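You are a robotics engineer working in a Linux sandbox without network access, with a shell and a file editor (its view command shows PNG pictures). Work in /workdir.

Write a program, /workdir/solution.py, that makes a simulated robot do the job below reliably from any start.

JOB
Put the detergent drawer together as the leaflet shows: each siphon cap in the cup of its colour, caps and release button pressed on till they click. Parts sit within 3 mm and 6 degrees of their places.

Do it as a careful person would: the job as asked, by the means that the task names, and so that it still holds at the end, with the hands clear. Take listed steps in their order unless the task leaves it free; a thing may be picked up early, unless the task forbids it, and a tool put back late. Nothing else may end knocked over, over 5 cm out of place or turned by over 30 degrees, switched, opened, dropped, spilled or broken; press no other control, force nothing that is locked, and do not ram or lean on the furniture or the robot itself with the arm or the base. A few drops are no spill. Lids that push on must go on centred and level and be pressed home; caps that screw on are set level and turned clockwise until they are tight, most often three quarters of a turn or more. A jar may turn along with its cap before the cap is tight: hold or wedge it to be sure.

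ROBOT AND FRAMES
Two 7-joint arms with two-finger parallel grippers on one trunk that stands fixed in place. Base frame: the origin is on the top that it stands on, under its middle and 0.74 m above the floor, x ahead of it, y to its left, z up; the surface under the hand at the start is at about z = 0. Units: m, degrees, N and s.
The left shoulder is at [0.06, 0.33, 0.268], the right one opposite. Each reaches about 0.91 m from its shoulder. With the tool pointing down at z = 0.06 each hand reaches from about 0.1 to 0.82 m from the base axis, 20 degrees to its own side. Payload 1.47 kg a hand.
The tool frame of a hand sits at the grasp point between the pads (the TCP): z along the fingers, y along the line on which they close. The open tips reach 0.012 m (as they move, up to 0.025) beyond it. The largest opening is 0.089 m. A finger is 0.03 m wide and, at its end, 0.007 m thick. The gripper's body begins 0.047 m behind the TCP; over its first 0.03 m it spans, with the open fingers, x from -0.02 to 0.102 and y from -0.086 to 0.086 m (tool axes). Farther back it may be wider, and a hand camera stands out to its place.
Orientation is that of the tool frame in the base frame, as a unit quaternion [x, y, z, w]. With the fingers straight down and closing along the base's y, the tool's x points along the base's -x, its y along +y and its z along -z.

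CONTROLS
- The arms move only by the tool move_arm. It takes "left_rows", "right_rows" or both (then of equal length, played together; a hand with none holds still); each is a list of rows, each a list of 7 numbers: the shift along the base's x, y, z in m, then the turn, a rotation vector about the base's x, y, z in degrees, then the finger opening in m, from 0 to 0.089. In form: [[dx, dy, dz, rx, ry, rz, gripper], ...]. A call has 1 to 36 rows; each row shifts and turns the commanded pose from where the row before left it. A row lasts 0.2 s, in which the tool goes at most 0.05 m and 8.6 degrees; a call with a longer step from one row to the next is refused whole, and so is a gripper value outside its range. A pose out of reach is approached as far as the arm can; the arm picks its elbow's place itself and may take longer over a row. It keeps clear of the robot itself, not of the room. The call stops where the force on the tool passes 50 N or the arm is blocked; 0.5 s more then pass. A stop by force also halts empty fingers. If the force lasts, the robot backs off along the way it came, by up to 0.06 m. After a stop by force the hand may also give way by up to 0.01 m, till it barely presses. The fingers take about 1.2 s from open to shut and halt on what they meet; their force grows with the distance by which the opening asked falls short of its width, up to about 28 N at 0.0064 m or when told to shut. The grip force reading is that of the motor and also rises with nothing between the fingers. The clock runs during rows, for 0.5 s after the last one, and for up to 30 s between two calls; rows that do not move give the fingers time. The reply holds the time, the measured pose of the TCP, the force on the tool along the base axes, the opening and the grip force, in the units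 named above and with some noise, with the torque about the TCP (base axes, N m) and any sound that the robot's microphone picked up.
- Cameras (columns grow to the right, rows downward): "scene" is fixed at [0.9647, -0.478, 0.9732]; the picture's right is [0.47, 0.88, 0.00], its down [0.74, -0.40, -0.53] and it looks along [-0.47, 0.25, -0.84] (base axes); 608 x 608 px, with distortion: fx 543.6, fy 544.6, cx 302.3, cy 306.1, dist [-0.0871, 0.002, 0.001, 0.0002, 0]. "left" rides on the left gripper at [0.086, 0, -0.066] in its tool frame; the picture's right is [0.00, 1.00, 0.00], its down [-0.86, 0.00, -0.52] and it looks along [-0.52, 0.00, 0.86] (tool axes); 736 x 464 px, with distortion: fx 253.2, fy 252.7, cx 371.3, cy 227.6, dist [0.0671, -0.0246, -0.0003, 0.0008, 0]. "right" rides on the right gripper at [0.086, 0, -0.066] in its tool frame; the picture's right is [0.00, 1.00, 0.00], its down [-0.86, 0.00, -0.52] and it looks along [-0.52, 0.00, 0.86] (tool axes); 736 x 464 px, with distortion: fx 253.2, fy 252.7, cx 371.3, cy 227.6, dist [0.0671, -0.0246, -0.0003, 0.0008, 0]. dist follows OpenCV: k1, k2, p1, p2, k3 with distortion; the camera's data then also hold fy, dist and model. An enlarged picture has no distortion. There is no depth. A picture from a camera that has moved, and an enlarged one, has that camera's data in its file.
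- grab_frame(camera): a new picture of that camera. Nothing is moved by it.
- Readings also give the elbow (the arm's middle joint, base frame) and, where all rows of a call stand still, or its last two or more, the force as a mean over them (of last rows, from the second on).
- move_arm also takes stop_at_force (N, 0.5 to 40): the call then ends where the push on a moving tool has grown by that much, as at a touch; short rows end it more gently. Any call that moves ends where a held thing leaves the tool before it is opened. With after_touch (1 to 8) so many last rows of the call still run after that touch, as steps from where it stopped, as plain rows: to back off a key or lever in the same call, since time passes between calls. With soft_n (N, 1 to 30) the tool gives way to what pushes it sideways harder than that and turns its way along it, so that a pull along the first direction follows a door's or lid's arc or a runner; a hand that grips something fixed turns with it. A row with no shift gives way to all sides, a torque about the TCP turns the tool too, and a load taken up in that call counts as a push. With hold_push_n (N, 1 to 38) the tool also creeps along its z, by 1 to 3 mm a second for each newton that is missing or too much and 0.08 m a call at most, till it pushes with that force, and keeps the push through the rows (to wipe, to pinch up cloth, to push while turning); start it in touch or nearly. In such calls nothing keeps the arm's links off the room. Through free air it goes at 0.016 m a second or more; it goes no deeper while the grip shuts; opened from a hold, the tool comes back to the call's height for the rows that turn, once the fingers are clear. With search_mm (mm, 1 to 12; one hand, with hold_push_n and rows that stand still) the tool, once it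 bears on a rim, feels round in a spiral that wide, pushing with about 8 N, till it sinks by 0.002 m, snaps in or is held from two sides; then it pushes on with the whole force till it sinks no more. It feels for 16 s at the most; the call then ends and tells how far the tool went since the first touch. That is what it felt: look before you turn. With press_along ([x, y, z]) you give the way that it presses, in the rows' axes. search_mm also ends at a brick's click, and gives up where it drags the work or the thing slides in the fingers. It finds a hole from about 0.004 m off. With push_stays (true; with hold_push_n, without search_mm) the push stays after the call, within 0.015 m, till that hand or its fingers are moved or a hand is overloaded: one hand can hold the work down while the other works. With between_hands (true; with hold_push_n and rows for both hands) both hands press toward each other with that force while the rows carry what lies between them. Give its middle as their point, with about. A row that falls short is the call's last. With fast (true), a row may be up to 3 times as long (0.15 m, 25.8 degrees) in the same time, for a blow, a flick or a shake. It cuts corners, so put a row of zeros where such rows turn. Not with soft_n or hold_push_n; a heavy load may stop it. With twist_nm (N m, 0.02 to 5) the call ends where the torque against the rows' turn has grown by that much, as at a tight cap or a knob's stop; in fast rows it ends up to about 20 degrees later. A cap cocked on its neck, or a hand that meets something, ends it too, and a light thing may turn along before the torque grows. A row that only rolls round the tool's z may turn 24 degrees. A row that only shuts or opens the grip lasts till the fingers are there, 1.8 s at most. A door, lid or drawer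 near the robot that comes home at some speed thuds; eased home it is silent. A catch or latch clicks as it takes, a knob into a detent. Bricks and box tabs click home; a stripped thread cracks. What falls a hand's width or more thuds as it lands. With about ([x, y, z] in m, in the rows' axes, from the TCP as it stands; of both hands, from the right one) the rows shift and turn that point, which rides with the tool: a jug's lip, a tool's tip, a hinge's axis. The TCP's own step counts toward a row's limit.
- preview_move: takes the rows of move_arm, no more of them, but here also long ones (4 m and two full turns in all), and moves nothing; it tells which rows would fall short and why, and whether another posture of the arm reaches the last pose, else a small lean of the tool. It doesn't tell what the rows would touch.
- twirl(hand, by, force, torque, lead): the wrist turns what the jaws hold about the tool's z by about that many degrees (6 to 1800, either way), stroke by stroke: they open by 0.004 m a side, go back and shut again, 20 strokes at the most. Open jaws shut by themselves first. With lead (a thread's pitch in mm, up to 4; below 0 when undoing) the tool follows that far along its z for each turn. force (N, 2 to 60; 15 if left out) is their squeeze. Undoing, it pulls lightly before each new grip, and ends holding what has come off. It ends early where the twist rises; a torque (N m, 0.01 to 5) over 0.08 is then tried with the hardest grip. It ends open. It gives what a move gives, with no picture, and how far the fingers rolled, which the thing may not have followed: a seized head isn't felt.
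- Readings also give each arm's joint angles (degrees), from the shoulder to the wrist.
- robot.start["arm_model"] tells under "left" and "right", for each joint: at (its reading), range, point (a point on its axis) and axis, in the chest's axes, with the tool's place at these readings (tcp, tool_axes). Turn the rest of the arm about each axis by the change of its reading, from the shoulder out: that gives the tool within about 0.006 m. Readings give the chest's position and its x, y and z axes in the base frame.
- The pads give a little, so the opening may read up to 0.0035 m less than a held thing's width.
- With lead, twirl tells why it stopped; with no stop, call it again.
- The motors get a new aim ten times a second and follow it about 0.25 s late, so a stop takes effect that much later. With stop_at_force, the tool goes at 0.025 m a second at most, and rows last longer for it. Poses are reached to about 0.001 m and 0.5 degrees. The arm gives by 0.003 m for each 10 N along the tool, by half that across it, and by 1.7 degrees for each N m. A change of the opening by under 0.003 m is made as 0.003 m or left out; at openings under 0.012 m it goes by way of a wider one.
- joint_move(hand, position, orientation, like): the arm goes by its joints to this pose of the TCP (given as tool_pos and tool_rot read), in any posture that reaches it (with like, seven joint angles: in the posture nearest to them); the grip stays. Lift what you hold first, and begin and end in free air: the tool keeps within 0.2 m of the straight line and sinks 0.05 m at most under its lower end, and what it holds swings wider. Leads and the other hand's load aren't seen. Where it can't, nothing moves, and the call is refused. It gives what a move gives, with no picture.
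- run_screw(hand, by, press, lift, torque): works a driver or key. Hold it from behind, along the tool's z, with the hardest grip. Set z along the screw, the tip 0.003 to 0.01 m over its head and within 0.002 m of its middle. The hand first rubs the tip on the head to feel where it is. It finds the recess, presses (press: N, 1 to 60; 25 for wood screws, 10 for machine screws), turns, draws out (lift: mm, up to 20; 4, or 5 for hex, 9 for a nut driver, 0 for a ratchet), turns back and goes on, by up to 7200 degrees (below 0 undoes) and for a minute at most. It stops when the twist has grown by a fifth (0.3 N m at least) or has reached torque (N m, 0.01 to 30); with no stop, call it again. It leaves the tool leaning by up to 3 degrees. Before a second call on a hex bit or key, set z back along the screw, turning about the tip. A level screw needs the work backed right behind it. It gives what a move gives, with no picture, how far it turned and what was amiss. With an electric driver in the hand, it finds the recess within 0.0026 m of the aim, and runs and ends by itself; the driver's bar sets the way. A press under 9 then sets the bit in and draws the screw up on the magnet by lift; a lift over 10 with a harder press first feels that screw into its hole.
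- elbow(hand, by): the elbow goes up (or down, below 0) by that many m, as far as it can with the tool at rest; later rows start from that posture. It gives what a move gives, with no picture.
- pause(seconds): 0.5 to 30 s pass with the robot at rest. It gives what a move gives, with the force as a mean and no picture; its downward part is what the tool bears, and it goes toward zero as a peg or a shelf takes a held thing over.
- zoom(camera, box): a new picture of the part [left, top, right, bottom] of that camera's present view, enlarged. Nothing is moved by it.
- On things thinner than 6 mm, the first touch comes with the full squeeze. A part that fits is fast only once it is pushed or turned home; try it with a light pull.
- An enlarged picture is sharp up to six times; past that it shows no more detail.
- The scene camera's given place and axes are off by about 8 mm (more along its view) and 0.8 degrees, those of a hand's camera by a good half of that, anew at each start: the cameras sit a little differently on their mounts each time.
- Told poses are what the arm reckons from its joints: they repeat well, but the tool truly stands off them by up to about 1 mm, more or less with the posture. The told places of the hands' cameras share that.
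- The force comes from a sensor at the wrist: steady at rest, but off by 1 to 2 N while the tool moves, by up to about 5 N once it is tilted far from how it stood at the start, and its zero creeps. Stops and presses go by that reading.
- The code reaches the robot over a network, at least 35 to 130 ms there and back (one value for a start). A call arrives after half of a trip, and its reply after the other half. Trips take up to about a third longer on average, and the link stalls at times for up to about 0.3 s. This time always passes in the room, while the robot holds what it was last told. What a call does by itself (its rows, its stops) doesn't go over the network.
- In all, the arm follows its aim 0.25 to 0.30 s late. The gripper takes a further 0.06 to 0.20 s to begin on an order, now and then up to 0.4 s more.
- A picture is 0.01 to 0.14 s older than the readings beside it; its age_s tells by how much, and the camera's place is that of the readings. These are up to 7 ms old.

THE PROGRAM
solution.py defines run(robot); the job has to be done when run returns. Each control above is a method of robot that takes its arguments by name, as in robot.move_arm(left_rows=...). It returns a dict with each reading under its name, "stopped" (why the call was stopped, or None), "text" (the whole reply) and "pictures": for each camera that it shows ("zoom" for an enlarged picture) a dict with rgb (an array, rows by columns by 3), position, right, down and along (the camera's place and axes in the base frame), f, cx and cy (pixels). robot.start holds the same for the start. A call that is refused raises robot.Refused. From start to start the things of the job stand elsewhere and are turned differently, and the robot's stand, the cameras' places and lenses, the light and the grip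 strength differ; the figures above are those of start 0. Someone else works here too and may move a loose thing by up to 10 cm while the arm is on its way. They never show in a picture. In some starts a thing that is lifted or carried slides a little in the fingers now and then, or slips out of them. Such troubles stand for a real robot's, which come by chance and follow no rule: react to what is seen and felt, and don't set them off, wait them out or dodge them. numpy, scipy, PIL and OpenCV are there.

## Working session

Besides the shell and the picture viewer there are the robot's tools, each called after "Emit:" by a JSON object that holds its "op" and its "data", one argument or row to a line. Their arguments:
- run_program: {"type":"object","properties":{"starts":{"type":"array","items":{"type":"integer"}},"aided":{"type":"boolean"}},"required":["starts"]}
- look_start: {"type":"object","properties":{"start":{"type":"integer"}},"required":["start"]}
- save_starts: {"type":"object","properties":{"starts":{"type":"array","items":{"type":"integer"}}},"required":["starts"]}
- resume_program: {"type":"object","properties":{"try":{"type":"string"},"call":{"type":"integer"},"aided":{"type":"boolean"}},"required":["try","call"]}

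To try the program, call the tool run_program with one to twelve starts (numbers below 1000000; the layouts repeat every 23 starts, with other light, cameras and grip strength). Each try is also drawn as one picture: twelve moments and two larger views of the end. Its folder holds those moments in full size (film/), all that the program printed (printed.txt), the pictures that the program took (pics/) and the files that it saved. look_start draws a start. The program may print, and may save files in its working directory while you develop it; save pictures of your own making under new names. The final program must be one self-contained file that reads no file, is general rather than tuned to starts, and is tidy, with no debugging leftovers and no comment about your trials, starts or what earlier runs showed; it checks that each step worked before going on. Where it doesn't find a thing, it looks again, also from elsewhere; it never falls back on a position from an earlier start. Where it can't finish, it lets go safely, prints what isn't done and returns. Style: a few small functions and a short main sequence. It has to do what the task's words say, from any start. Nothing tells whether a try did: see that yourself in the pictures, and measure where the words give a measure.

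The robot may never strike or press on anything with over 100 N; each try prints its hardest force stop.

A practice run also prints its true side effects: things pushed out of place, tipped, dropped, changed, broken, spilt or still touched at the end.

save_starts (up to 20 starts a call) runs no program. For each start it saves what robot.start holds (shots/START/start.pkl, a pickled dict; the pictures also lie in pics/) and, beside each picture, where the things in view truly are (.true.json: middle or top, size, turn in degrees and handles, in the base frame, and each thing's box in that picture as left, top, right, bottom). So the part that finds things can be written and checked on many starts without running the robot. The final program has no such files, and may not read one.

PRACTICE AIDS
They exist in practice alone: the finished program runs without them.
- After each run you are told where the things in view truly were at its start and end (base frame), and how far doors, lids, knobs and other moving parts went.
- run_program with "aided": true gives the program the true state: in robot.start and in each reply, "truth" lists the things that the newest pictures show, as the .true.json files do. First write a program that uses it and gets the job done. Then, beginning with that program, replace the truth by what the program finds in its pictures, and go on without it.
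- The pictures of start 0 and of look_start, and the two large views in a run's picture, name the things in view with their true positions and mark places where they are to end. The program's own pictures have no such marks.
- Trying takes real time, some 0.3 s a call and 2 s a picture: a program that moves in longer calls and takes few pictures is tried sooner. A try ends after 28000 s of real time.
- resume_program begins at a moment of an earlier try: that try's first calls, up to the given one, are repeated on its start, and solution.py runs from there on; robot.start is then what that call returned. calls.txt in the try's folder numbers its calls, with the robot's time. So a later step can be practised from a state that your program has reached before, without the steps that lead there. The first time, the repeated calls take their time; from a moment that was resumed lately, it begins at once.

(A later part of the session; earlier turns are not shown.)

```bash
cd /workdir && cat src/c_vision.py
```

```text
# ---------------------------------------------------------------- seeing

# Colours are the logarithms of red and blue over green. HUES gives each strong colour's hue and least saturation.
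TABLE_TINT, BROWN, ASIDE = np.array([[.19, -.22], [2.25, -2.6], [.76, .65]])
HUES = {'blue': (137, .3), 'green': (-142, .35), 'red': (-2, .6), 'orange': (-63, .75)}
# How far a pose may be off, in shift and turn.
UNMOVED, ON_TABLE = np.array([[.8, .8, .4, .2, .2, .5], [5, 5, .5, .3, .3, 6]])
SNUG, LOOSE, ASKEW = np.array([[.7, .7, .3, .4, .4, .7], [2, 2, 5, 4, 4, 3], [5, 5, 8, 12, 12, 8]])
GRIPPED = np.array([[1, .7, .4, 1, 2, 1], [5, 1.5, 6, 3, 10, 3], [10, 2, 10, 4, 25, 4]])
SEEN = .62
LEAFLET_LEAN = pose(turn=-30 * X)
LEAFLET = as_boxes([(-210, 210, 0, 150, 0, 305)])
Fit = namedtuple('Fit', 'T quality evidence')


class View:
    """An undistorted picture with its camera's pose. Its colours are taken relative to the table's."""

    def __init__(self, picture, mount, cast):
        self.told = pose(1000 * np.asarray(picture['position']))
        self.told[:3, :3] = np.transpose([picture['right'], picture['down'], picture['along']])
        self.T = self.told @ mount
        self.focal, self.middle = picture['f'], np.array([picture['cx'], picture['cy']])
        self.rgb = cv2.GaussianBlur(picture['rgb'].astype('f4'), (0, 0), .8)
        self.size = np.array(self.rgb.shape[1::-1])
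        self.chroma = np.log((self.rgb[..., ::2] + 4) / (self.rgb[..., 1:2] + 4))
        self.cast, self.colours = cast, {}
        self.clear = np.ones(self.size[::-1], bool)

    def leave_out(self, solids, within=np.inf):
        self.clear &= ~self.outline(solids, within)

    def project(self, points):
        local = carry(inv(self.T), points)
        return self.focal * local[..., :2] / np.maximum(local[..., 2:], 5) + self.middle

    def on_level(self, pixel, height):
        """Where the pixel's ray comes down to that height."""
        ray = self.T[:3, :3] @ [*(pixel - self.middle) / self.focal, 1]
        return self.T[:3, 3] + ray * (height - self.T[2, 3]) / min(ray[2], -1e-3)

    def scale(self, point):
        return self.focal / max(5, carry(inv(self.T), point)[0, 2])

    def sample(self, image, pixels):
        """The image's values at the pixels; 0 beyond its border."""
        x, y = np.moveaxis(np.clip(np.rint(pixels), 0, self.size - 1).astype(int), -1, 0)
        return image[y, x] * (abs(pixels - self.size / 2) < self.size / 2 - 2).all(-1)

    def outline(self, solids, within=np.inf):
        """The pixels that are covered by those convex solids that begin within a distance."""
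        mask = np.zeros(self.size[::-1], 'u1')
        for points in solids:
            depths = carry(inv(self.T), points)[:, 2]
            if depths.max() > 20 and depths.min() < within:
                cv2.fillConvexPoly(mask, cv2.convexHull(self.project(points).astype('i4')), 1)
        return mask > 0

    def shows(self, colour):
        """How far each pixel has a colour, from 0 to 1."""
        if colour not in self.colours:
            chroma, lit = np.float32(self.chroma - self.cast), self.rgb.max(2)
            if colour == 'table':
                share = (lit > 30) & (abs(chroma @ BROWN - 1.2) < .55) & (abs(chroma @ ASIDE) < .065)
            elif colour == 'white':
                share = np.clip(1.25 - chroma @ BROWN / .7, 0, 1) * ((lit > 50) & (chroma @ BROWN > -.9) & (abs(chroma @ ASIDE) < .12))
            else:
                hue, least = HUES[colour]
                along = chroma @ pose(turn=hue * Z)[:2, 0]
                share = (lit > 25) & (along > least) & (along > .88 * norm(chroma))
            self.colours[colour] = np.float32(share)
        return self.colours[colour]

    def spots(self, colour):
        """The places of the patches of a colour, each with a vote that grows with the bare table round it."""
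        _, labels, stats, middles = cv2.connectedComponentsWithStats(np.uint8((self.shows(colour) > .5) & self.clear))
        for label in np.flatnonzero(stats[1:, 4] > 12) + 1:
            place = self.on_level(middles[label], 18)
            if (700 if colour == 'white' else 80) < stats[label, 4] / self.scale(place) ** 2 < 40000 and norm(place[:2]) < 1150:
                near, far = (cv2.dilate(np.uint8(labels == label), np.ones((k, k))) for k in (7, 13))
                border = (far > near) & self.clear
                yield [*place, .1 + self.shows('table')[border].sum() / (border.sum() + 20)]


def colour_cast(views):
    """A camera's colour cast, from the table's brown in its views."""
    chroma = np.vstack([view.chroma[view.clear & (view.rgb[..., 1] > 40)][::11] for view in views])
    chroma = chroma[(abs(chroma @ ASIDE) < .12) & (abs(chroma @ BROWN - 1.2) < 1)]
    brown = chroma[np.argsort(chroma @ BROWN)][int(.7 * len(chroma)):int(.95 * len(chroma))].mean(0)
    for _ in range(3):
        brown = np.average(chroma, 0, np.exp(-(norm(chroma - brown) / .05) ** 2) + 1e-12)
    return brown - TABLE_TINT


def likely_spots(views, colour):
    """The places where the views show patches of a colour, with their votes, the likeliest first."""
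    spots = np.array([spot for view in views for spot in view.spots(colour)]).reshape(-1, 4)
    while len(spots):
        near = norm(spots[:, None, :2] - spots[:, :2]) < 40
        group = near[(near @ spots[:, 3]).argmax()]
        yield np.average(spots[group, :3], 0, spots[group, 3]), spots[group, 3].sum()
        spots = spots[~group]


def anneal(score, first, scatters, count=500):
    """Looks for the best-scoring row: keeps the best few and scatters new ones round them, ever more narrowly."""
    rows = first
    for stage, scatter in enumerate(scatters):
        best = rows[np.argsort(-score(rows, stage))[:25]]
        rows = np.vstack([best, best[chance.integers(len(best), size=count)] + chance.normal(size=(count, len(scatter))) @ scatter])
    return rows[score(rows, len(scatters)).argmax()]


def find_leaflet(views):
    """The pose of the leaflet's foot: where a leaning white board with bare table round it fits all views."""
    along, up = np.linspace(-190, 190, 7), np.array([20, 70, 130])
    face = [(x, 0, z) for x in along for z in (6, 18, 110, 200, 280)] + [(s * x, 0, z) for s in (-1, 1) for x in (206, 196) for z in up]
    beside = [(s * x, 0, z) for s in (-1, 1) for x in (215, 228) for z in up]
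    before = [(x, y, 0) for x in along for y in (-5, -16)]
    points = np.vstack([carry(LEAFLET_LEAN, np.array(face + beside)), before])
    weights = np.r_[np.ones(len(face)), np.full(len(beside), -2), np.full(len(before), -1.5)]
    signs = [(view.shows('white') - view.shows('table')) * view.clear for view in views]

    def score(rows, stage):
        placed = carry(pose(rows * [1, 1, 0], rows * Z), points)
        return sum(view.sample(sign, view.project(placed)) for view, sign in zip(views, signs)) @ weights

    first = chance.uniform([0, -900, 0], [1000, 900, 360], (20000, 3))
    best = anneal(score, first, [np.diag([k, k, k / 3]) for k in (30, 20, 12, 8, 4, 2)], 1200)
    return pose(best * [1, 1, 0], best * Z)


def find_table(views, leaflet):
    """The table's frame, turned about as the leaflet is, and the box of its top in that frame."""
    signs = [(2 * view.shows('table') - 1) * view.clear for view in views]
    along, beside = np.linspace(-1, 1, 31)[:, None, None] * X, np.array([-45, -25, -10, 10, 25, 45])

    def border(frame, side, span, nearest):
        """How clearly the table ends on one side, and how far off."""
        distances = nearest + np.arange(0, 640, 8)
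        points = carry(frame @ pose(turn=side * Z), span * along + (distances[:, None, None] + beside)[..., None] * Y)
        seen = sum(view.sample(sign, view.project(points)) for view, sign in zip(views, signs))
        scores = np.clip(seen, -2, 2).sum(1) @ -np.sign(beside)
        return scores.max(), distances[scores.argmax()]

    frames = leaflet @ pose(turn=np.arange(-30, 31, 1.5)[:, None] * Z)
    frame = max(frames, key=lambda T: border(T, 0, 650, 150)[0] + border(T, 180, 650, 250)[0])
    left, right, front, back = (border(frame, *side)[1] for side in ((90, 250, 400), (-90, 250, 400), (180, 650, 250), (0, 650, 150)))
    return frame, as_boxes([(-left, right, -front, back, 0, 0)])


def guesses(view, thing, spot, others):
    """The resting poses near a spot whose silhouettes best match the patch of the thing's colour."""
    shrink = min(1, np.clip(thing.radius, 20, 45) / thing.radius / view.scale(spot))
    known = view.outline([carry(other.T, solid) for other in others for solid in other.solids
                          if other.colour == thing.colour and other not in thing.riders])
    share = view.shows(thing.colour)
    contrast = np.tanh(8 * (share - cv2.blur(share, (int(5 / shrink) * 2 + 1,) * 2)))
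    signs = (share - .5 + contrast / 2) * (view.clear & ~known)
    half = int(1.5 * thing.radius * view.scale(spot) * shrink) + 6
    span = half + int((thing.radius / 2 + 45) * view.scale(spot) * shrink)
    pixel = view.project(spot)[0]
    signs = cv2.resize(signs, None, fx=shrink, fy=shrink, interpolation=cv2.INTER_AREA)
    signs = cv2.warpAffine(signs, np.c_[np.eye(2), span - ((pixel + .5) * shrink - .5)], (2 * span + 1,) * 2)
    found = []
    for rest, spin in itertools.product(thing.rests, spins(6 if thing.radius > 60 else 12)):
        centre = thing.centre(spin @ rest)
        T = pose(view.on_level(pixel, centre[2]) - centre) @ spin @ rest
        shape = np.zeros((2 * half + 1,) * 2, 'u1')
        for solid in thing.solids:
            hull = cv2.convexHull(np.int32(((view.project(carry(T, solid)) - pixel) * shrink + half) * 8))
            cv2.fillConvexPoly(shape, hull, 1, shift=3)
        outer, inner = cv2.dilate(shape, np.ones((7, 7))) - shape, shape - cv2.erode(shape, np.ones((7, 7)))
        match = cv2.matchTemplate(signs, np.float32(shape / shape.sum() + inner / inner.sum() - 2 * outer / outer.sum()) / 4, cv2.TM_CCORR)
        _, score, _, at = cv2.minMaxLoc(match)
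        found.append((score, pose(view.on_level(pixel + (np.array(at) + half - span) / shrink, centre[2]) - centre) @ spin @ rest))
    found.sort(key=lambda entry: -entry[0])
    chosen = []
    for score, T in found:
        if score > max(.2, found[0][0] - .15) and len(chosen) < 12 and all(thing.apart(T, old) > .45 * thing.radius for old in chosen):
            chosen.append(T)
    return chosen


class Edges:
    """The edges of a thing and its riders as they should show in a view, and the picture's own edges across them."""

    def __init__(self, view, thing, T, others):
        self.view, members, eye = view, [thing, *thing.riders], view.T[:3, 3]
        self.colour = np.max([view.shows(colour) for colour in {member.colour for member in members}], 0)
        poses = {other: other.T for other in others} | {rider: T @ inv(thing.T) @ rider.T for rider in thing.riders} | {thing: T}
        seen = [member.edges_seen(poses[member], eye) for member in members]
        owners = np.repeat(members, [len(points) for points, *_ in seen])
        points, tangents, normals, outline = map(np.concatenate, zip(*seen))
        shown = view.sample(view.clear, view.project(points))
        for other, there in poses.items():
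            shown &= (owners == other) | ~hidden(carry(inv(there), points), carry(inv(there), eye)[0], other.cores).any(1)
        self.share = shown.mean()
        self.points = points[shown]
        self.pixels = view.project(self.points)
        self.stretch = view.project(self.points + tangents[shown]) - self.pixels
        self.along, self.weights = unit(self.stretch), norm(self.stretch) * np.where(outline[shown], 1, .5)
        self.across = self.along[:, ::-1] * [1, -1]
        outward = view.project(self.points + normals[shown]) - self.pixels
        self.across *= np.where((outward * self.across).sum(1) < 0, -1, 1)[:, None]

    def slopes(self, about):
        """How far each point moves across its edge, in pixels, for a shift and a turn of the thing."""
        view = self.view
        depth = carry(inv(view.T), self.points)[:, 2:]
        slope = np.c_[view.focal * self.across, -((self.pixels - view.middle) * self.across).sum(1)] / depth @ view.T[:3, :3].T
        return np.c_[slope, np.radians(np.cross(self.points - about, slope))]

    def peaks(self, reach):
        """The strength and the exact offset of the picture's edges within reach pixels of each point."""
        offsets = np.arange(-reach - 4, reach + 5)
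        line = self.pixels[:, None] + self.across[:, None] * offsets[:, None]

        def read(image, aside):
            return cv2.remap(image, np.float32(line + aside * self.along[:, None]), None, cv2.INTER_LINEAR, borderMode=cv2.BORDER_REPLICATE)

        colour = sum(read(self.view.rgb, aside) for aside in (-2, 0, 2)) / 3
        rise = norm(colour[:, 4:-2] - colour[:, 2:-4]) * 90 / (colour[:, 3:-3].max(2) + 40)
        before, here, after = rise[:, :-2], rise[:, 1:-1], rise[:, 2:]
        strength = np.clip((here - 1.5) / (here + 2), 0, 1) * (here >= before) * (here > after)
        exact = offsets[4:-4] + np.clip((before - after) / np.minimum(2 * (before + after - 2 * here), -1e-6), -.5, .5)
        coloured = np.minimum(1, 2 * read(self.colour, 0))
        return strength * (.4 + .6 * np.maximum(coloured[:, 1:-7], coloured[:, 3:-5])), exact


def fit(views, thing, T, spread, others=(), axes=np.eye(3)):
    """Moves the thing's model from pose T onto the edges in the views.

    spread tells how far T may be off in shift and turn along the axes. The answer holds the pose, the share of the
    model's edges that was found, and the evidence: the length found, less the length missed.
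    """
    start, about, state = T, thing.centre(T), np.zeros(6)
    basis = np.kron(np.eye(2), axes) * spread
    scale = np.mean([view.scale(about) for view in views])
    close = max(1.2, .3 * scale)
    for search in (1, .3, 0, 0, 0):
        sides = [edges for view in views if len((edges := Edges(view, thing, T, others)).points) > 14]
        if not sides:
            return Fit(start, 0, -1000)
        J = np.vstack([edges.slopes(thing.centre(T)) for edges in sides]) @ basis
        lengths = np.concatenate([edges.weights for edges in sides])
        reach = int(np.clip(2.5 * search * norm(J).max(), 3 * close, 110))
        strength, offsets = map(np.vstack, zip(*[edges.peaks(reach) for edges in sides]))
        rows, weights = np.arange(len(J)), lengths / lengths.sum()
        if search:
            widths = np.geomspace(max(close, reach / 9), close, 5)
            blurred = [np.minimum(1, 2.5 * w * cv2.GaussianBlur(np.float32(strength), (6 * int(w) + 3, 1), w)) for w in widths]
            scatters = [np.linalg.cholesky(inv(np.eye(6) * 4 + J.T * weights @ J / w ** 2)).T for w in widths[:-1]]

            def score(steps, stage):
                found = blurred[stage][rows, np.clip(np.rint(steps @ J.T) + reach, 0, 2 * reach).astype(int)]
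                return found @ weights - .004 * ((state + steps) ** 2).sum(1)

            step = anneal(score, search * chance.normal(size=(1200, 6)) * chance.random((1200, 1)) ** .3, scatters, 300)
        else:
            nearest = (strength * np.exp(-(offsets / (2 * close)) ** 2)).argmax(1)
            strength, offsets, step = strength[rows, nearest], offsets[rows, nearest], np.zeros(6)
            for _ in range(4):
                trust = 200 / close ** 2 * weights * strength / (1 + (1.5 * (offsets - J @ step) / close) ** 2)
                step = np.linalg.solve(J.T * trust @ J + np.eye(6), J.T * trust @ offsets - state)
            quality = weights @ (np.minimum(1, 2 * strength) * (abs(offsets - J @ step) < close))
        state += step
        T = moved(start, *(basis @ state).reshape(2, 3), about)
    return Fit(T, quality * min(1, max(edges.share for edges in sides) / .2), (2 * quality - 1) * lengths.sum() / scale)


def best_fit(view, thing, tries, others, axes=np.eye(3)):
    """Fits from each pair of pose and spread in turn; a later fit has to be clearly better to count."""
    best = None
    for T, spread in tries:
        found = fit([view], thing, T, spread, others, axes)
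        if best is None or found.evidence > best.evidence + .1 * abs(best.evidence) + 6:
            best = found
        if best.quality > .93:
            break
    return best


def recognise(views, thing, spot, spread, others):
    """The fitted poses of the thing near a spot with their qualities, best first."""
    fits = [fit(views, thing, T, spread, others) for T in guesses(views[-1], thing, spot, others)]
    return sorted(fits, key=lambda found: -found.evidence)


class Search:
    """Looks for a part that may lie in any way on or in the known things, by the edges which those leave unexplained."""

    def __init__(self, views, part, spot, others):
        self.views, self.part, self.spot, self.others = views, part, spot, others
        self.origin = spot[:2] - 250
        self.ground = np.zeros((500, 500), 'f4')
        for solid in sorted((carry(other.T, solid) for other in others for solid in other.solids), key=lambda solid: solid[:, 2].max()):
            cv2.fillConvexPoly(self.ground, cv2.convexHull(np.int32((solid[:, :2] - self.origin) * 8)), solid[:, 2].max(), shift=3)
        self.shades = [self.shade(view.T[:3, 3]) for view in views]
        self.distances = [self.edge_distances(view) for view in views]
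        self.skin = part.edges[:, :3] + part.edges[:, 12:13] * unit(part.edges[:, 6:9] + part.edges[:, 9:12])

    def at(self, chart, points):
        x, y = np.moveaxis(np.clip(points[..., :2] - self.origin + .5, 0, 499).astype(int), -1, 0)
        return chart[y, x]

    def shade(self, eye):
        """Up to what height each place is hidden from the eye."""
        ground = cv2.erode(self.ground, np.ones((2, 2)))
        nearer = ((t, cv2.warpAffine(ground, np.c_[(1 - t) * np.eye(2), t * (eye[:2] - self.origin)], ground.shape, flags=cv2.WARP_INVERSE_MAP))
                  for t in np.arange(.01, 64 / eye[2], .005))
        return np.max([(heights - t * eye[2]) / (1 - t) for t, heights in nearer], 0)

    def edge_distances(self, view):
        """For eight directions: how far each pixel is from an unexplained edge that runs that way beside the part's colour."""
        rgb, scale = cv2.GaussianBlur(view.rgb, (0, 0), .8), view.scale(self.spot)
        slopes = np.array([cv2.Sobel(rgb, -1, k, 1 - k) for k in (1, 0)]) * 500 / (rgb.max(2, keepdims=True) + 40)
        dx, dy = np.take_along_axis(slopes, (slopes ** 2).sum(0).argmax(2)[None, ..., None], 3)[..., 0]
        found = (cv2.Canny(np.int16(dx), np.int16(dy), 30, 55, L2gradient=True) > 0) & view.clear
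        found &= cv2.dilate(view.shows(self.part.colour), np.ones((7, 7))) > .3
        known = [Edges(view, other, other.T, self.others) for other in self.others if norm(other.centre() - self.spot) < 300]
        distances = []
        for x, y in spins(22.5)[:8, :2, 0]:
            explained = np.zeros(found.shape, 'u1')
            for edges in known:
                ends = edges.pixels[:, None] + edges.stretch[:, None] * [[-.6], [.6]]
                cv2.polylines(explained, list(np.int32(ends[abs(edges.along @ [x, y]) > .9] + .5)), False, 1, int(scale) + 2)
            wanted = found & (abs(dx * x + dy * y) < .3 * np.hypot(dx, dy)) & (explained == 0)
            distances.append(cv2.distanceTransform(np.uint8(~wanted), cv2.DIST_L2, 3) / scale)
        return np.minimum(distances, 100)

    def landed(self, T):
        """The poses moved up or down till the part just touches what lies under it."""
        points = carry(T, self.skin)
        return raised(T, (self.at(self.ground, points) - points[..., 2]).max(-1))

    def nudged(self, T, shift, turn):
        """The poses changed at random by about a shift sideways, and a turn that moves the part's ends by about as much."""
        half = self.part.outer[0, 1]
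        turns = chance.normal(size=T.shape[:-2] + (3,)) * np.degrees(turn / np.sqrt(half @ half - half ** 2))
        return self.landed(pose(chance.normal(size=turns.shape) * shift) @ T @ pose(self.part.middle, turns) @ pose(-self.part.middle))

    def score(self, T, blur, rows):
        """For each pose: the length of the part's edges that the views show, less some for those that they miss."""
        total = -.5 * self.part.centre(T)[:, 2]
        for view, shade, distances in zip(self.views, self.shades, self.distances):
            points, _, outline, shown = self.part.edges_facing(carry(inv(T), view.T[:3, 3]), rows)
            points = carry(T, points)
            pixels = view.project(points)
            stretch = view.project(points + self.part.edges[rows, 3:6] @ T[:, :3, :3].swapaxes(1, 2)) - pixels
            shown &= view.sample(view.clear, pixels) & (points[..., 2] > self.at(shade, points))
            x, y = np.moveaxis(np.clip(pixels + .5, 0, view.size - 1).astype(int), -1, 0)
            way = np.rint(np.arctan2(stretch[..., 1], stretch[..., 0]) * 8 / np.pi).astype(int) % 8
            match = np.exp(-(distances[way, y, x] / blur) ** 2) - .3
            total += (shown * (1 + outline) * norm(stretch) * match).sum(1) / view.scale(self.spot)
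        return total

    def candidates(self, count=16000):
        """A few likely poses: many are strewn about and let settle, then the better ones climb toward the edges."""
        part = self.part
        T = pose(turn=chance.uniform(0, 360, (count, 1)) * Z) @ np.array([pose(), *part.rests])[chance.integers(len(part.rests) + 1, size=count)]
        T = self.nudged(pose(self.spot + chance.normal(size=(count, 3)) * 40 - part.centre(T)) @ T, 0, 10)
        for turn in (12, 8, 6, 4):
            lower = self.nudged(T, 0, turn)
            T = np.where((part.centre(lower)[:, 2] < part.centre(T)[:, 2])[:, None, None], lower, T)
        broods = T[:, None]
        for blur, keep in zip(np.geomspace(9, 1.3, 12), np.geomspace(500, 30, 12).astype(int)):
            rows = chance.permutation(len(part.edges))[:130]
            T = broods.reshape(-1, 4, 4)
            scores = np.concatenate([self.score(T[k:k + 500], blur, rows) for k in range(0, len(T), 500)]).reshape(len(broods), -1)
            best = broods[np.arange(len(broods)), scores.argmax(1)][np.argsort(-scores.max(1))[:keep], None]
            broods = np.concatenate([best, self.nudged(np.repeat(best, 3000 // keep, 1), blur / 2.5, blur / 2.5)], 1)
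        chosen = []
        for T in best[:, 0]:
            if len(chosen) < 5 and all(norm(carry(T - old, part.outer[0, 0] + [0 * Z, 9 * Z])).max() > 4 for old in chosen):
                chosen.append(T)
        return chosen


def unearth(views, part, spot, others):
    """The best fit near a spot of a part that is astray; it may also have fallen into its seat."""
    tries = [(T, LOOSE) for T in Search(views, part, spot, others).candidates()]
    if norm(part.centre(part.home()) - spot) < 150:
        tries += [(part.home(), SNUG), (raised(part.home(), 6), LOOSE), (raised(part.home(), part.entry / 2), LOOSE)]
    best = max((fit(views, part, T, spread, others) for T, spread in tries), key=lambda found: found.evidence)
    return max(best, *[fit(views, part, T, LOOSE, others) for T in part.flips(best.T)], key=lambda found: found.evidence)
```

```bash
cd /workdir && cat src/d_scene.py
```

```text
# ---------------------------------------------------------------- knowing where things are

class Bench:
    """The table with its things, the arm that works there, and the ways of looking at them."""

    def __init__(self, robot):
        self.robot = robot
        self.arm, self.idle = Arm(robot, 'left'), Arm(robot, 'right')
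        self.arm.other, self.idle.other = self.idle, self.arm
        self.drawer, self.block = make_drawer(), make_block()
        self.parts = make_parts(self.drawer)
        self.things = [self.drawer, self.block, *self.parts]
        self.leaflet, self.table, self.overview = None, None, []
        self.scene_box = [0, 0, *robot.start['pictures']['scene']['rgb'].shape[1::-1]]
        self.spread = np.array([8, 8, 5, 1, 1, 6])

    def others(self, thing):
        return [other for other in self.things if other.known and other is not thing]

    def leaflet_solids(self):
        if self.leaflet is None:
            return []
        return [carry(self.leaflet, np.array([(x, y, z) for x in (-218, 218) for y, z in ((-6, 0), (150, 275), (215, 0))]))]

    def view(self, points=None, arm=None, with_leaflet=False):
        """A hand camera's picture, enlarged to just hold the points."""
        arm = arm or self.arm
        focal, centre, size = arm.lens
        middle, half, within = size / 2, size / 2, np.inf
        if points is not None:
            local = carry(inv(arm.T @ CAMERA @ arm.mount), points)
            pixels = np.clip(1.02 * focal * local[:, :2] / np.maximum(local[:, 2:], 5) + centre, 0, size)
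            within = local[:, 2].max()
            half = size / 2 * np.clip(((np.ptp(pixels, axis=0) + 12) / size).max(), 1 / 6, 1)
            middle = np.clip((pixels.min(0) + pixels.max(0)) / 2, half, size - half)
        box = np.clip([middle - half, middle + half], 0, size).ravel().tolist()
        view = View(self.robot.zoom(camera=arm.side, box=box)['pictures']['zoom'], arm.mount, arm.cast)
        arm.T = view.told @ inv(CAMERA)
        arm.bias = arm.T[:3, 3] - arm.told
        if arm.load:
            arm.load.T = arm.T @ arm.grip
        view.leave_out(arm.solids(.7)[:-3] + arm.other.solids(6) + ([] if with_leaflet else self.leaflet_solids()), within)
        return view

    def view_of(self, *things, margin=6):
        return self.view(np.vstack([carry(thing.T, corners(thing.outer + [0 * Z, [margin] * 3])) for thing in things]), with_leaflet=True)

    def scene_view(self):
        view = View(self.robot.zoom(camera='scene', box=self.scene_box)['pictures']['zoom'], np.eye(4), 0)
        view.leave_out(self.arm.solids(12) + self.idle.solids(12) + self.leaflet_solids())
        view.cast = colour_cast([view])
        return view

    def in_sight(self, tools, postures, spot):
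        """Whether the camera, at each tool pose, has a free line to the spot."""
        arm, eyes = self.arm, (tools @ CAMERA)[:, :3, 3]
        line = spot + np.linspace(.1, .8, 8)[:, None] * (eyes - spot)[:, None]
        fixed, own = arm.fixed_balls(), arm.balls(arm.frames(postures))[:, arm.link < 4]
        gaps = [(norm(line[:, :, None] - fixed[:, :3]) - fixed[:, 3]).min((1, 2)),
                (norm(line[:, :, None] - own[:, None]) - arm.radii[arm.link < 4]).min((1, 2)),
                *[ball_gap(carry(inv(T), line), 0, solid) for T, solid in arm.room]]
        return np.min(gaps, 0) > 20

    def has_view(self, spot):
        arm = self.arm
        x, y, depth = carry(inv(arm.T @ CAMERA), spot)[0]
        ray = (arm.T @ CAMERA)[:3, 3] - spot
        return (abs(x) < .9 * depth and -.65 * depth < y < .1 * depth and norm(ray) < 520 and ray[2] > .7 * norm(ray)
                and self.in_sight(arm.T[None], arm.q, spot)[0])

    def face(self, spot, distance, heading=None):
        """Points the hand at a spot from above; with a heading, so that the camera stands about on that side."""
        leans = np.vstack([pose()[None], *[spins(60) @ pose(turn=lean * X) @ inv(spins(60)) for lean in (20, 40)]])
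        for further in (0, 70, 160):
            tools = (pose(spot) @ leans[:, None] @ spins(45) @ DOWN @ pose(-(distance + further) * Z)).reshape(-1, 4, 4)
            postures, cost = self.arm.reach(tools, self.arm.boxes())
            cost += 4 * (1 + tools[:, 2, 2]) + np.where(self.in_sight(tools, postures, spot), 0, 5)
            if heading is not None:
                cost -= 3 * tools[:, :3, 0] @ pose(turn=heading * Z)[:3, 0]
            if np.isfinite(cost.min()):
                break
        self.arm.travel_to_best(postures, cost)
        self.arm.spread_fingers()

    def heading(self):
        return np.degrees(np.arctan2(self.arm.T[1, 0], self.arm.T[0, 0]))

    def survey(self):
        """Looks all round with both hands raised, and finds the leaflet and the side on which the work lies."""
        arms = self.arm, self.idle
        turns = [115 * np.sign(arm.q[6]) * arm.signs[6] * Z for arm in arms]
        views = {arm: [] for arm in arms}
        for step in range(3):
            rows = {}
            for arm, turn in zip(arms, turns):
                rows.update(arm.rows(0 * Z, turn, 5) if step else arm.rows((450 - arm.T[2, 3]) * Z, 0 * Z, 5))
            reply = self.robot.move_arm(**rows)
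            for arm in arms:
                arm.read(reply)
            for arm in arms:
                views[arm].append(self.view(arm=arm))
        for arm in arms:
            arm.cast = colour_cast(views[arm])
            for view in views[arm]:
                view.cast = arm.cast
        self.overview = [self.scene_view(), *views[self.arm], *views[self.idle]]
        self.leaflet = find_leaflet(self.overview)
        for view in self.overview:
            view.leave_out(self.leaflet_solids())
        self.table = find_table(self.overview, self.leaflet)
        self.fence()
        spots = [(*spot, vote) for colour in HUES for spot, vote in likely_spots(self.overview, colour) if self.inside(spot) > 0]
        if sum(y * vote for _, y, _, vote in spots) < 0:
            self.arm, self.idle = self.idle, self.arm
        self.park(np.array(spots))
        return views[self.arm]

    def inside(self, spots):
        """How far the spots lie within the table's edges."""
        frame, ((middle, half),) = self.table
        return (half - abs(carry(inv(frame), spots) - middle))[:, :2].min(1)

    def fence(self):
        """Tells the arms where the leaflet, the wall behind the table and the neighbouring benches are."""
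        frame, top = self.table
        (left, *_), (right, back, _) = corners(top)[[0, -1]]
        walls = as_boxes([(-3000, 3000, back - 30, 3000, 0, 3000), (-3000, left - 250, -3000, 3000, 0, 3000),
                          (right + 250, 3000, -3000, 3000, 0, 3000)])
        self.arm.room = self.idle.room = [(self.leaflet @ LEAFLET_LEAN, LEAFLET), (frame, walls)]

    def measure_leaflet(self):
        """Corrects the leaflet's place from close by."""
        board = Thing('leaflet', 'white', [(-210, 210, 0, 2, 0, 305, 0)])
        self.face(carry(self.leaflet, -40 * Y)[0], 300)
        found = fit([self.view(with_leaflet=True)], board, self.leaflet @ LEAFLET_LEAN, ON_TABLE * [2, 2, 1, 1, 1, .5], self.others(None))
        if found.quality > .6:
            self.leaflet = found.T @ inv(LEAFLET_LEAN)
            self.fence()

    def park(self, spots):
        """Draws the idle arm in over its own foot, turned away from the spots of the work."""
        idle = self.idle
        tools = (pose(idle.base) @ spins(30)[:, None, None] @ pose([[250, 0, 380], [350, 0, 380]])[:, None] @ spins(90) @ DOWN).reshape(-1, 4, 4)
        postures, cost = idle.reach(tools, idle.boxes())
        cost += 2 * np.exp(-abs(idle.clearance(postures, idle.boxes())) / 40) + 2 * (postures[:, 5] < 0)
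        balls = np.concatenate([idle.balls(idle.frames(postures))[:, idle.link > 2], tools[:, None, :3, 3]], 1)
        spots = np.vstack([spots, [*self.arm.base / 2, spots[:, 3].mean()]])
        cost += np.exp((400 - norm(balls[:, :, None, :2] - spots[:, :2]).min(1)) / 100) @ spots[:, 3] / spots[:, 3].mean()
        idle.travel_to_best(postures, cost)

    def change_arms(self):
        """Parks the working arm and goes on with the other one."""
        self.arm, self.idle = self.idle, self.arm
        self.park(np.array([[*thing.centre(), 1] for thing in self.things if thing.T is not None]))

    def calibrate(self):
        """Finds how the camera truly sits on the hand, from the drawer as it shows from four sides."""
        self.find([self.drawer])
        drawer, arm, start = self.drawer, self.arm, self.heading()
        marks, sightings = corners(drawer.outer), []
        for heading in start + np.arange(1, 5) * 90:
            self.face(drawer.centre(), 170, heading)
            view = self.view_of(drawer, margin=18)
            found = fit([view], drawer, drawer.T, np.array([8, 8, 6, 2, 2, 3]))
            if found.quality < .7:
                drawer.known = False
                raise Setback('the drawer is not where it was')
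            sightings.append((view.told, carry(inv(view.T) @ found.T, marks)))

        def errors(x):
            placed = carry(pose(x[6:9], x[9] * Z), marks)
            return np.concatenate([*[(carry(told @ pose(x[:3], x[3:6]), seen) - placed).ravel() for told, seen in sightings],
                                   x[:3] / 10, x[3:6], x[8:9] * 3])

        x = least_squares(errors, [0] * 6 + [*drawer.T[:2, 3], 0, np.degrees(np.arctan2(drawer.T[1, 0], drawer.T[0, 0]))]).x
        drawer.known = abs(errors(x)[:-7]).max() < 3
        if not drawer.known:
            raise Setback('the views of the drawer disagree')
        arm.mount, self.spread = pose(x[:3], x[3:6]), ON_TABLE
        drawer.seen_at(pose(x[6:9], x[9] * Z))

    def identify(self, things, spot, views):
        """Adds a view of a spot to the views, and tries which of the things lies there and how.

        Returns that thing, if any, and whether its pose is beyond doubt.
        """
        reach = max(thing.radius for thing in things) + 15
        views.append(self.view(spot + CORNERS * [reach, reach, 15] * .8))
        fits = [(found, thing) for thing in things if not thing.astray
                for found in recognise(views, thing, spot, self.spread, self.others(thing))]
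        fits += [(fit(views, thing, thing.T, spread, self.others(thing)), thing) for thing in things if thing.known
                 for spread in (2 * UNMOVED, self.spread)]
        best, thing = max(fits, key=lambda entry: entry[0].evidence, default=(None, None))
        if best is None or best.quality < SEEN:
            return None, False
        thing.seen_at(best.T)
        rivals = [found.evidence for found, other in fits if other is not thing or thing.apart(found.T, best.T) > thing.radius / 3]
        return thing, best.evidence > max(rivals, default=0) + 10

    def explained(self, spot, colour):
        """Whether a patch of colour belongs to a known thing or lies off the table."""
        return self.inside(spot)[0] < 20 or spot[0] < -120 or any(
            ball_gap(carry(inv(thing.T), spot), 0, thing.outer) < 20 for thing in self.others(None) if thing.colour == colour)

    def find(self, things):
        """Finds those of the things that are not known: at their last places, by the overview, then by looking round."""
        for lap in range(3):
            for colour in dict.fromkeys(thing.colour for thing in things):
                last = [thing.centre() * [1, 1, 0] + 18 * Z for thing in things if thing.colour == colour and thing.T is not None and not lap]
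                spots = [spot for spot, _ in likely_spots(self.overview, colour) if not self.explained(spot, colour)]
                for spot in (last + spots)[:5 + 2 * lap]:
                    missing = [thing for thing in things if thing.colour == colour and not thing.known]
                    if missing and not self.explained(spot, colour):
                        try:
                            if lap > 1 or not self.has_view(spot):
                                self.face(spot, 260, self.heading() + 90 if lap > 1 else None)
                            self.identify(missing, spot, [])
                        except Setback:
                            continue
            if all(thing.known for thing in things):
                return
            self.look_round(next(thing for thing in things if not thing.known), lap)
        missing = [thing for thing in things if not thing.known]
        for thing in missing:
            thing.astray = thing.T is not None and thing is not self.drawer
        raise Setback('not found: ' + ', '.join(thing.name for thing in missing))

    def rummage(self, part, spot):
        """Looks from three sides for a part that is astray near a spot. Tells whether it was found."""
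        views, reach = [], part.radius + 75
        for heading in self.heading() + np.array([0, 120, 240]):
            self.face(spot, 80 + reach / 2, heading)
            views.append(self.view(spot + CORNERS * [reach, reach, 15] * .8))
        if norm(self.drawer.centre() - spot) < 150:
            self.track(self.drawer, [UNMOVED, ON_TABLE * .6], views[-1])
        found = unearth(views, part, spot, self.others(part))
        if found.quality > SEEN - .07:
            part.seen_at(found.T)
        return part.known

    def find_stray(self, part):
        """Finds a part that is astray: where it was last, where its colour shows, or in another thing."""
        spots = [part.centre() * [1, 1, 0] + 18 * Z]
        for lap in range(3):
            for spot in spots:
                with contextlib.suppress(Setback):
                    if self.rummage(part, spot):
                        return
            self.look_round(part, lap)
            spots = [spot for spot, _ in likely_spots(self.overview, part.colour) if not self.explained(spot, part.colour)][:2]
            holders = [*carry(self.drawer.T, np.array([[-50, 0, 18], [50, 0, 18]])),
                       *[other.centre() for other in self.others(part)[1:] if other not in self.drawer.riders]]
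            spots += sorted(holders, key=lambda spot: norm(spot - part.centre()))[:2 + 2 * lap]
        raise Setback(f'not found: {part.name}')

    def look_round(self, thing, lap):
        """Takes a new overview, from over the thing's last place at first, and from farther off in later laps."""
        middle = np.append(self.arm.base[:2] / 2 + [280, 0], 0) if thing.T is None else thing.centre() * [1, 1, 0]
        self.overview = []
        for turn in (0, 180):
            heading = self.heading() + turn + 60 * lap
            self.face(middle + (lap > 1) * 150 * pose(turn=heading * Z)[:3, 0], 330, heading)
            self.overview.append(self.view())
        self.overview.append(self.scene_view())

    def look(self, thing):
        """Makes sure of a thing's pose from close by, from other sides too while it is in doubt. Tells whether the hand stayed."""
        views = []
        for turn in (0, 90, 90):
            if turn:
                self.face(thing.centre(), 110, self.heading() + turn)
            seen, sure = self.identify([thing], thing.centre(), views)
            if not seen:
                thing.known = False
                raise Setback(f'the {thing.name} is not where it was')
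            if sure:
                break
        return len(views) == 1

    def track(self, thing, spreads, view=None, axes=np.eye(3)):
        """Corrects a known thing's pose by a picture. Tells whether it was seen there."""
        found = best_fit(view or self.view_of(thing), thing, [(thing.T, spread) for spread in spreads], self.others(thing), axes)
        if found.quality > SEEN:
            thing.seen_at(found.T)
        return found.quality > SEEN

    def track_drawer(self):
        before = self.drawer.T
        if not self.track(self.drawer, [UNMOVED, ON_TABLE * .6]) or self.drawer.apart(before, self.drawer.T) > 8:
            self.drawer.known = False
            raise Setback('the drawer is not where it was')

    def track_load(self, view=None):
        """Measures how the part sits in the fingers. Tells whether it was seen there."""
        arm = self.arm
        seen = self.track(arm.load, GRIPPED, view, arm.T[:3, :3])
        arm.grip = inv(arm.T) @ arm.load.T
        return seen

    def take_stock(self):
        """Gets to know the leaflet, the camera and the places of all things."""
        views = self.survey()
        persist(self.calibrate, 4)
        for view in views:
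            view.T = view.told @ self.arm.mount
        persist(self.measure_leaflet)
        persist(lambda: self.find(self.parts), 2)
        divider, flap = self.parts[:2]
        self.block.seen_at(flap.T @ pose([0, 22 * np.sign(carry(inv(flap.T), divider.centre())[0, 1]), -8]))
        self.overview = []
```

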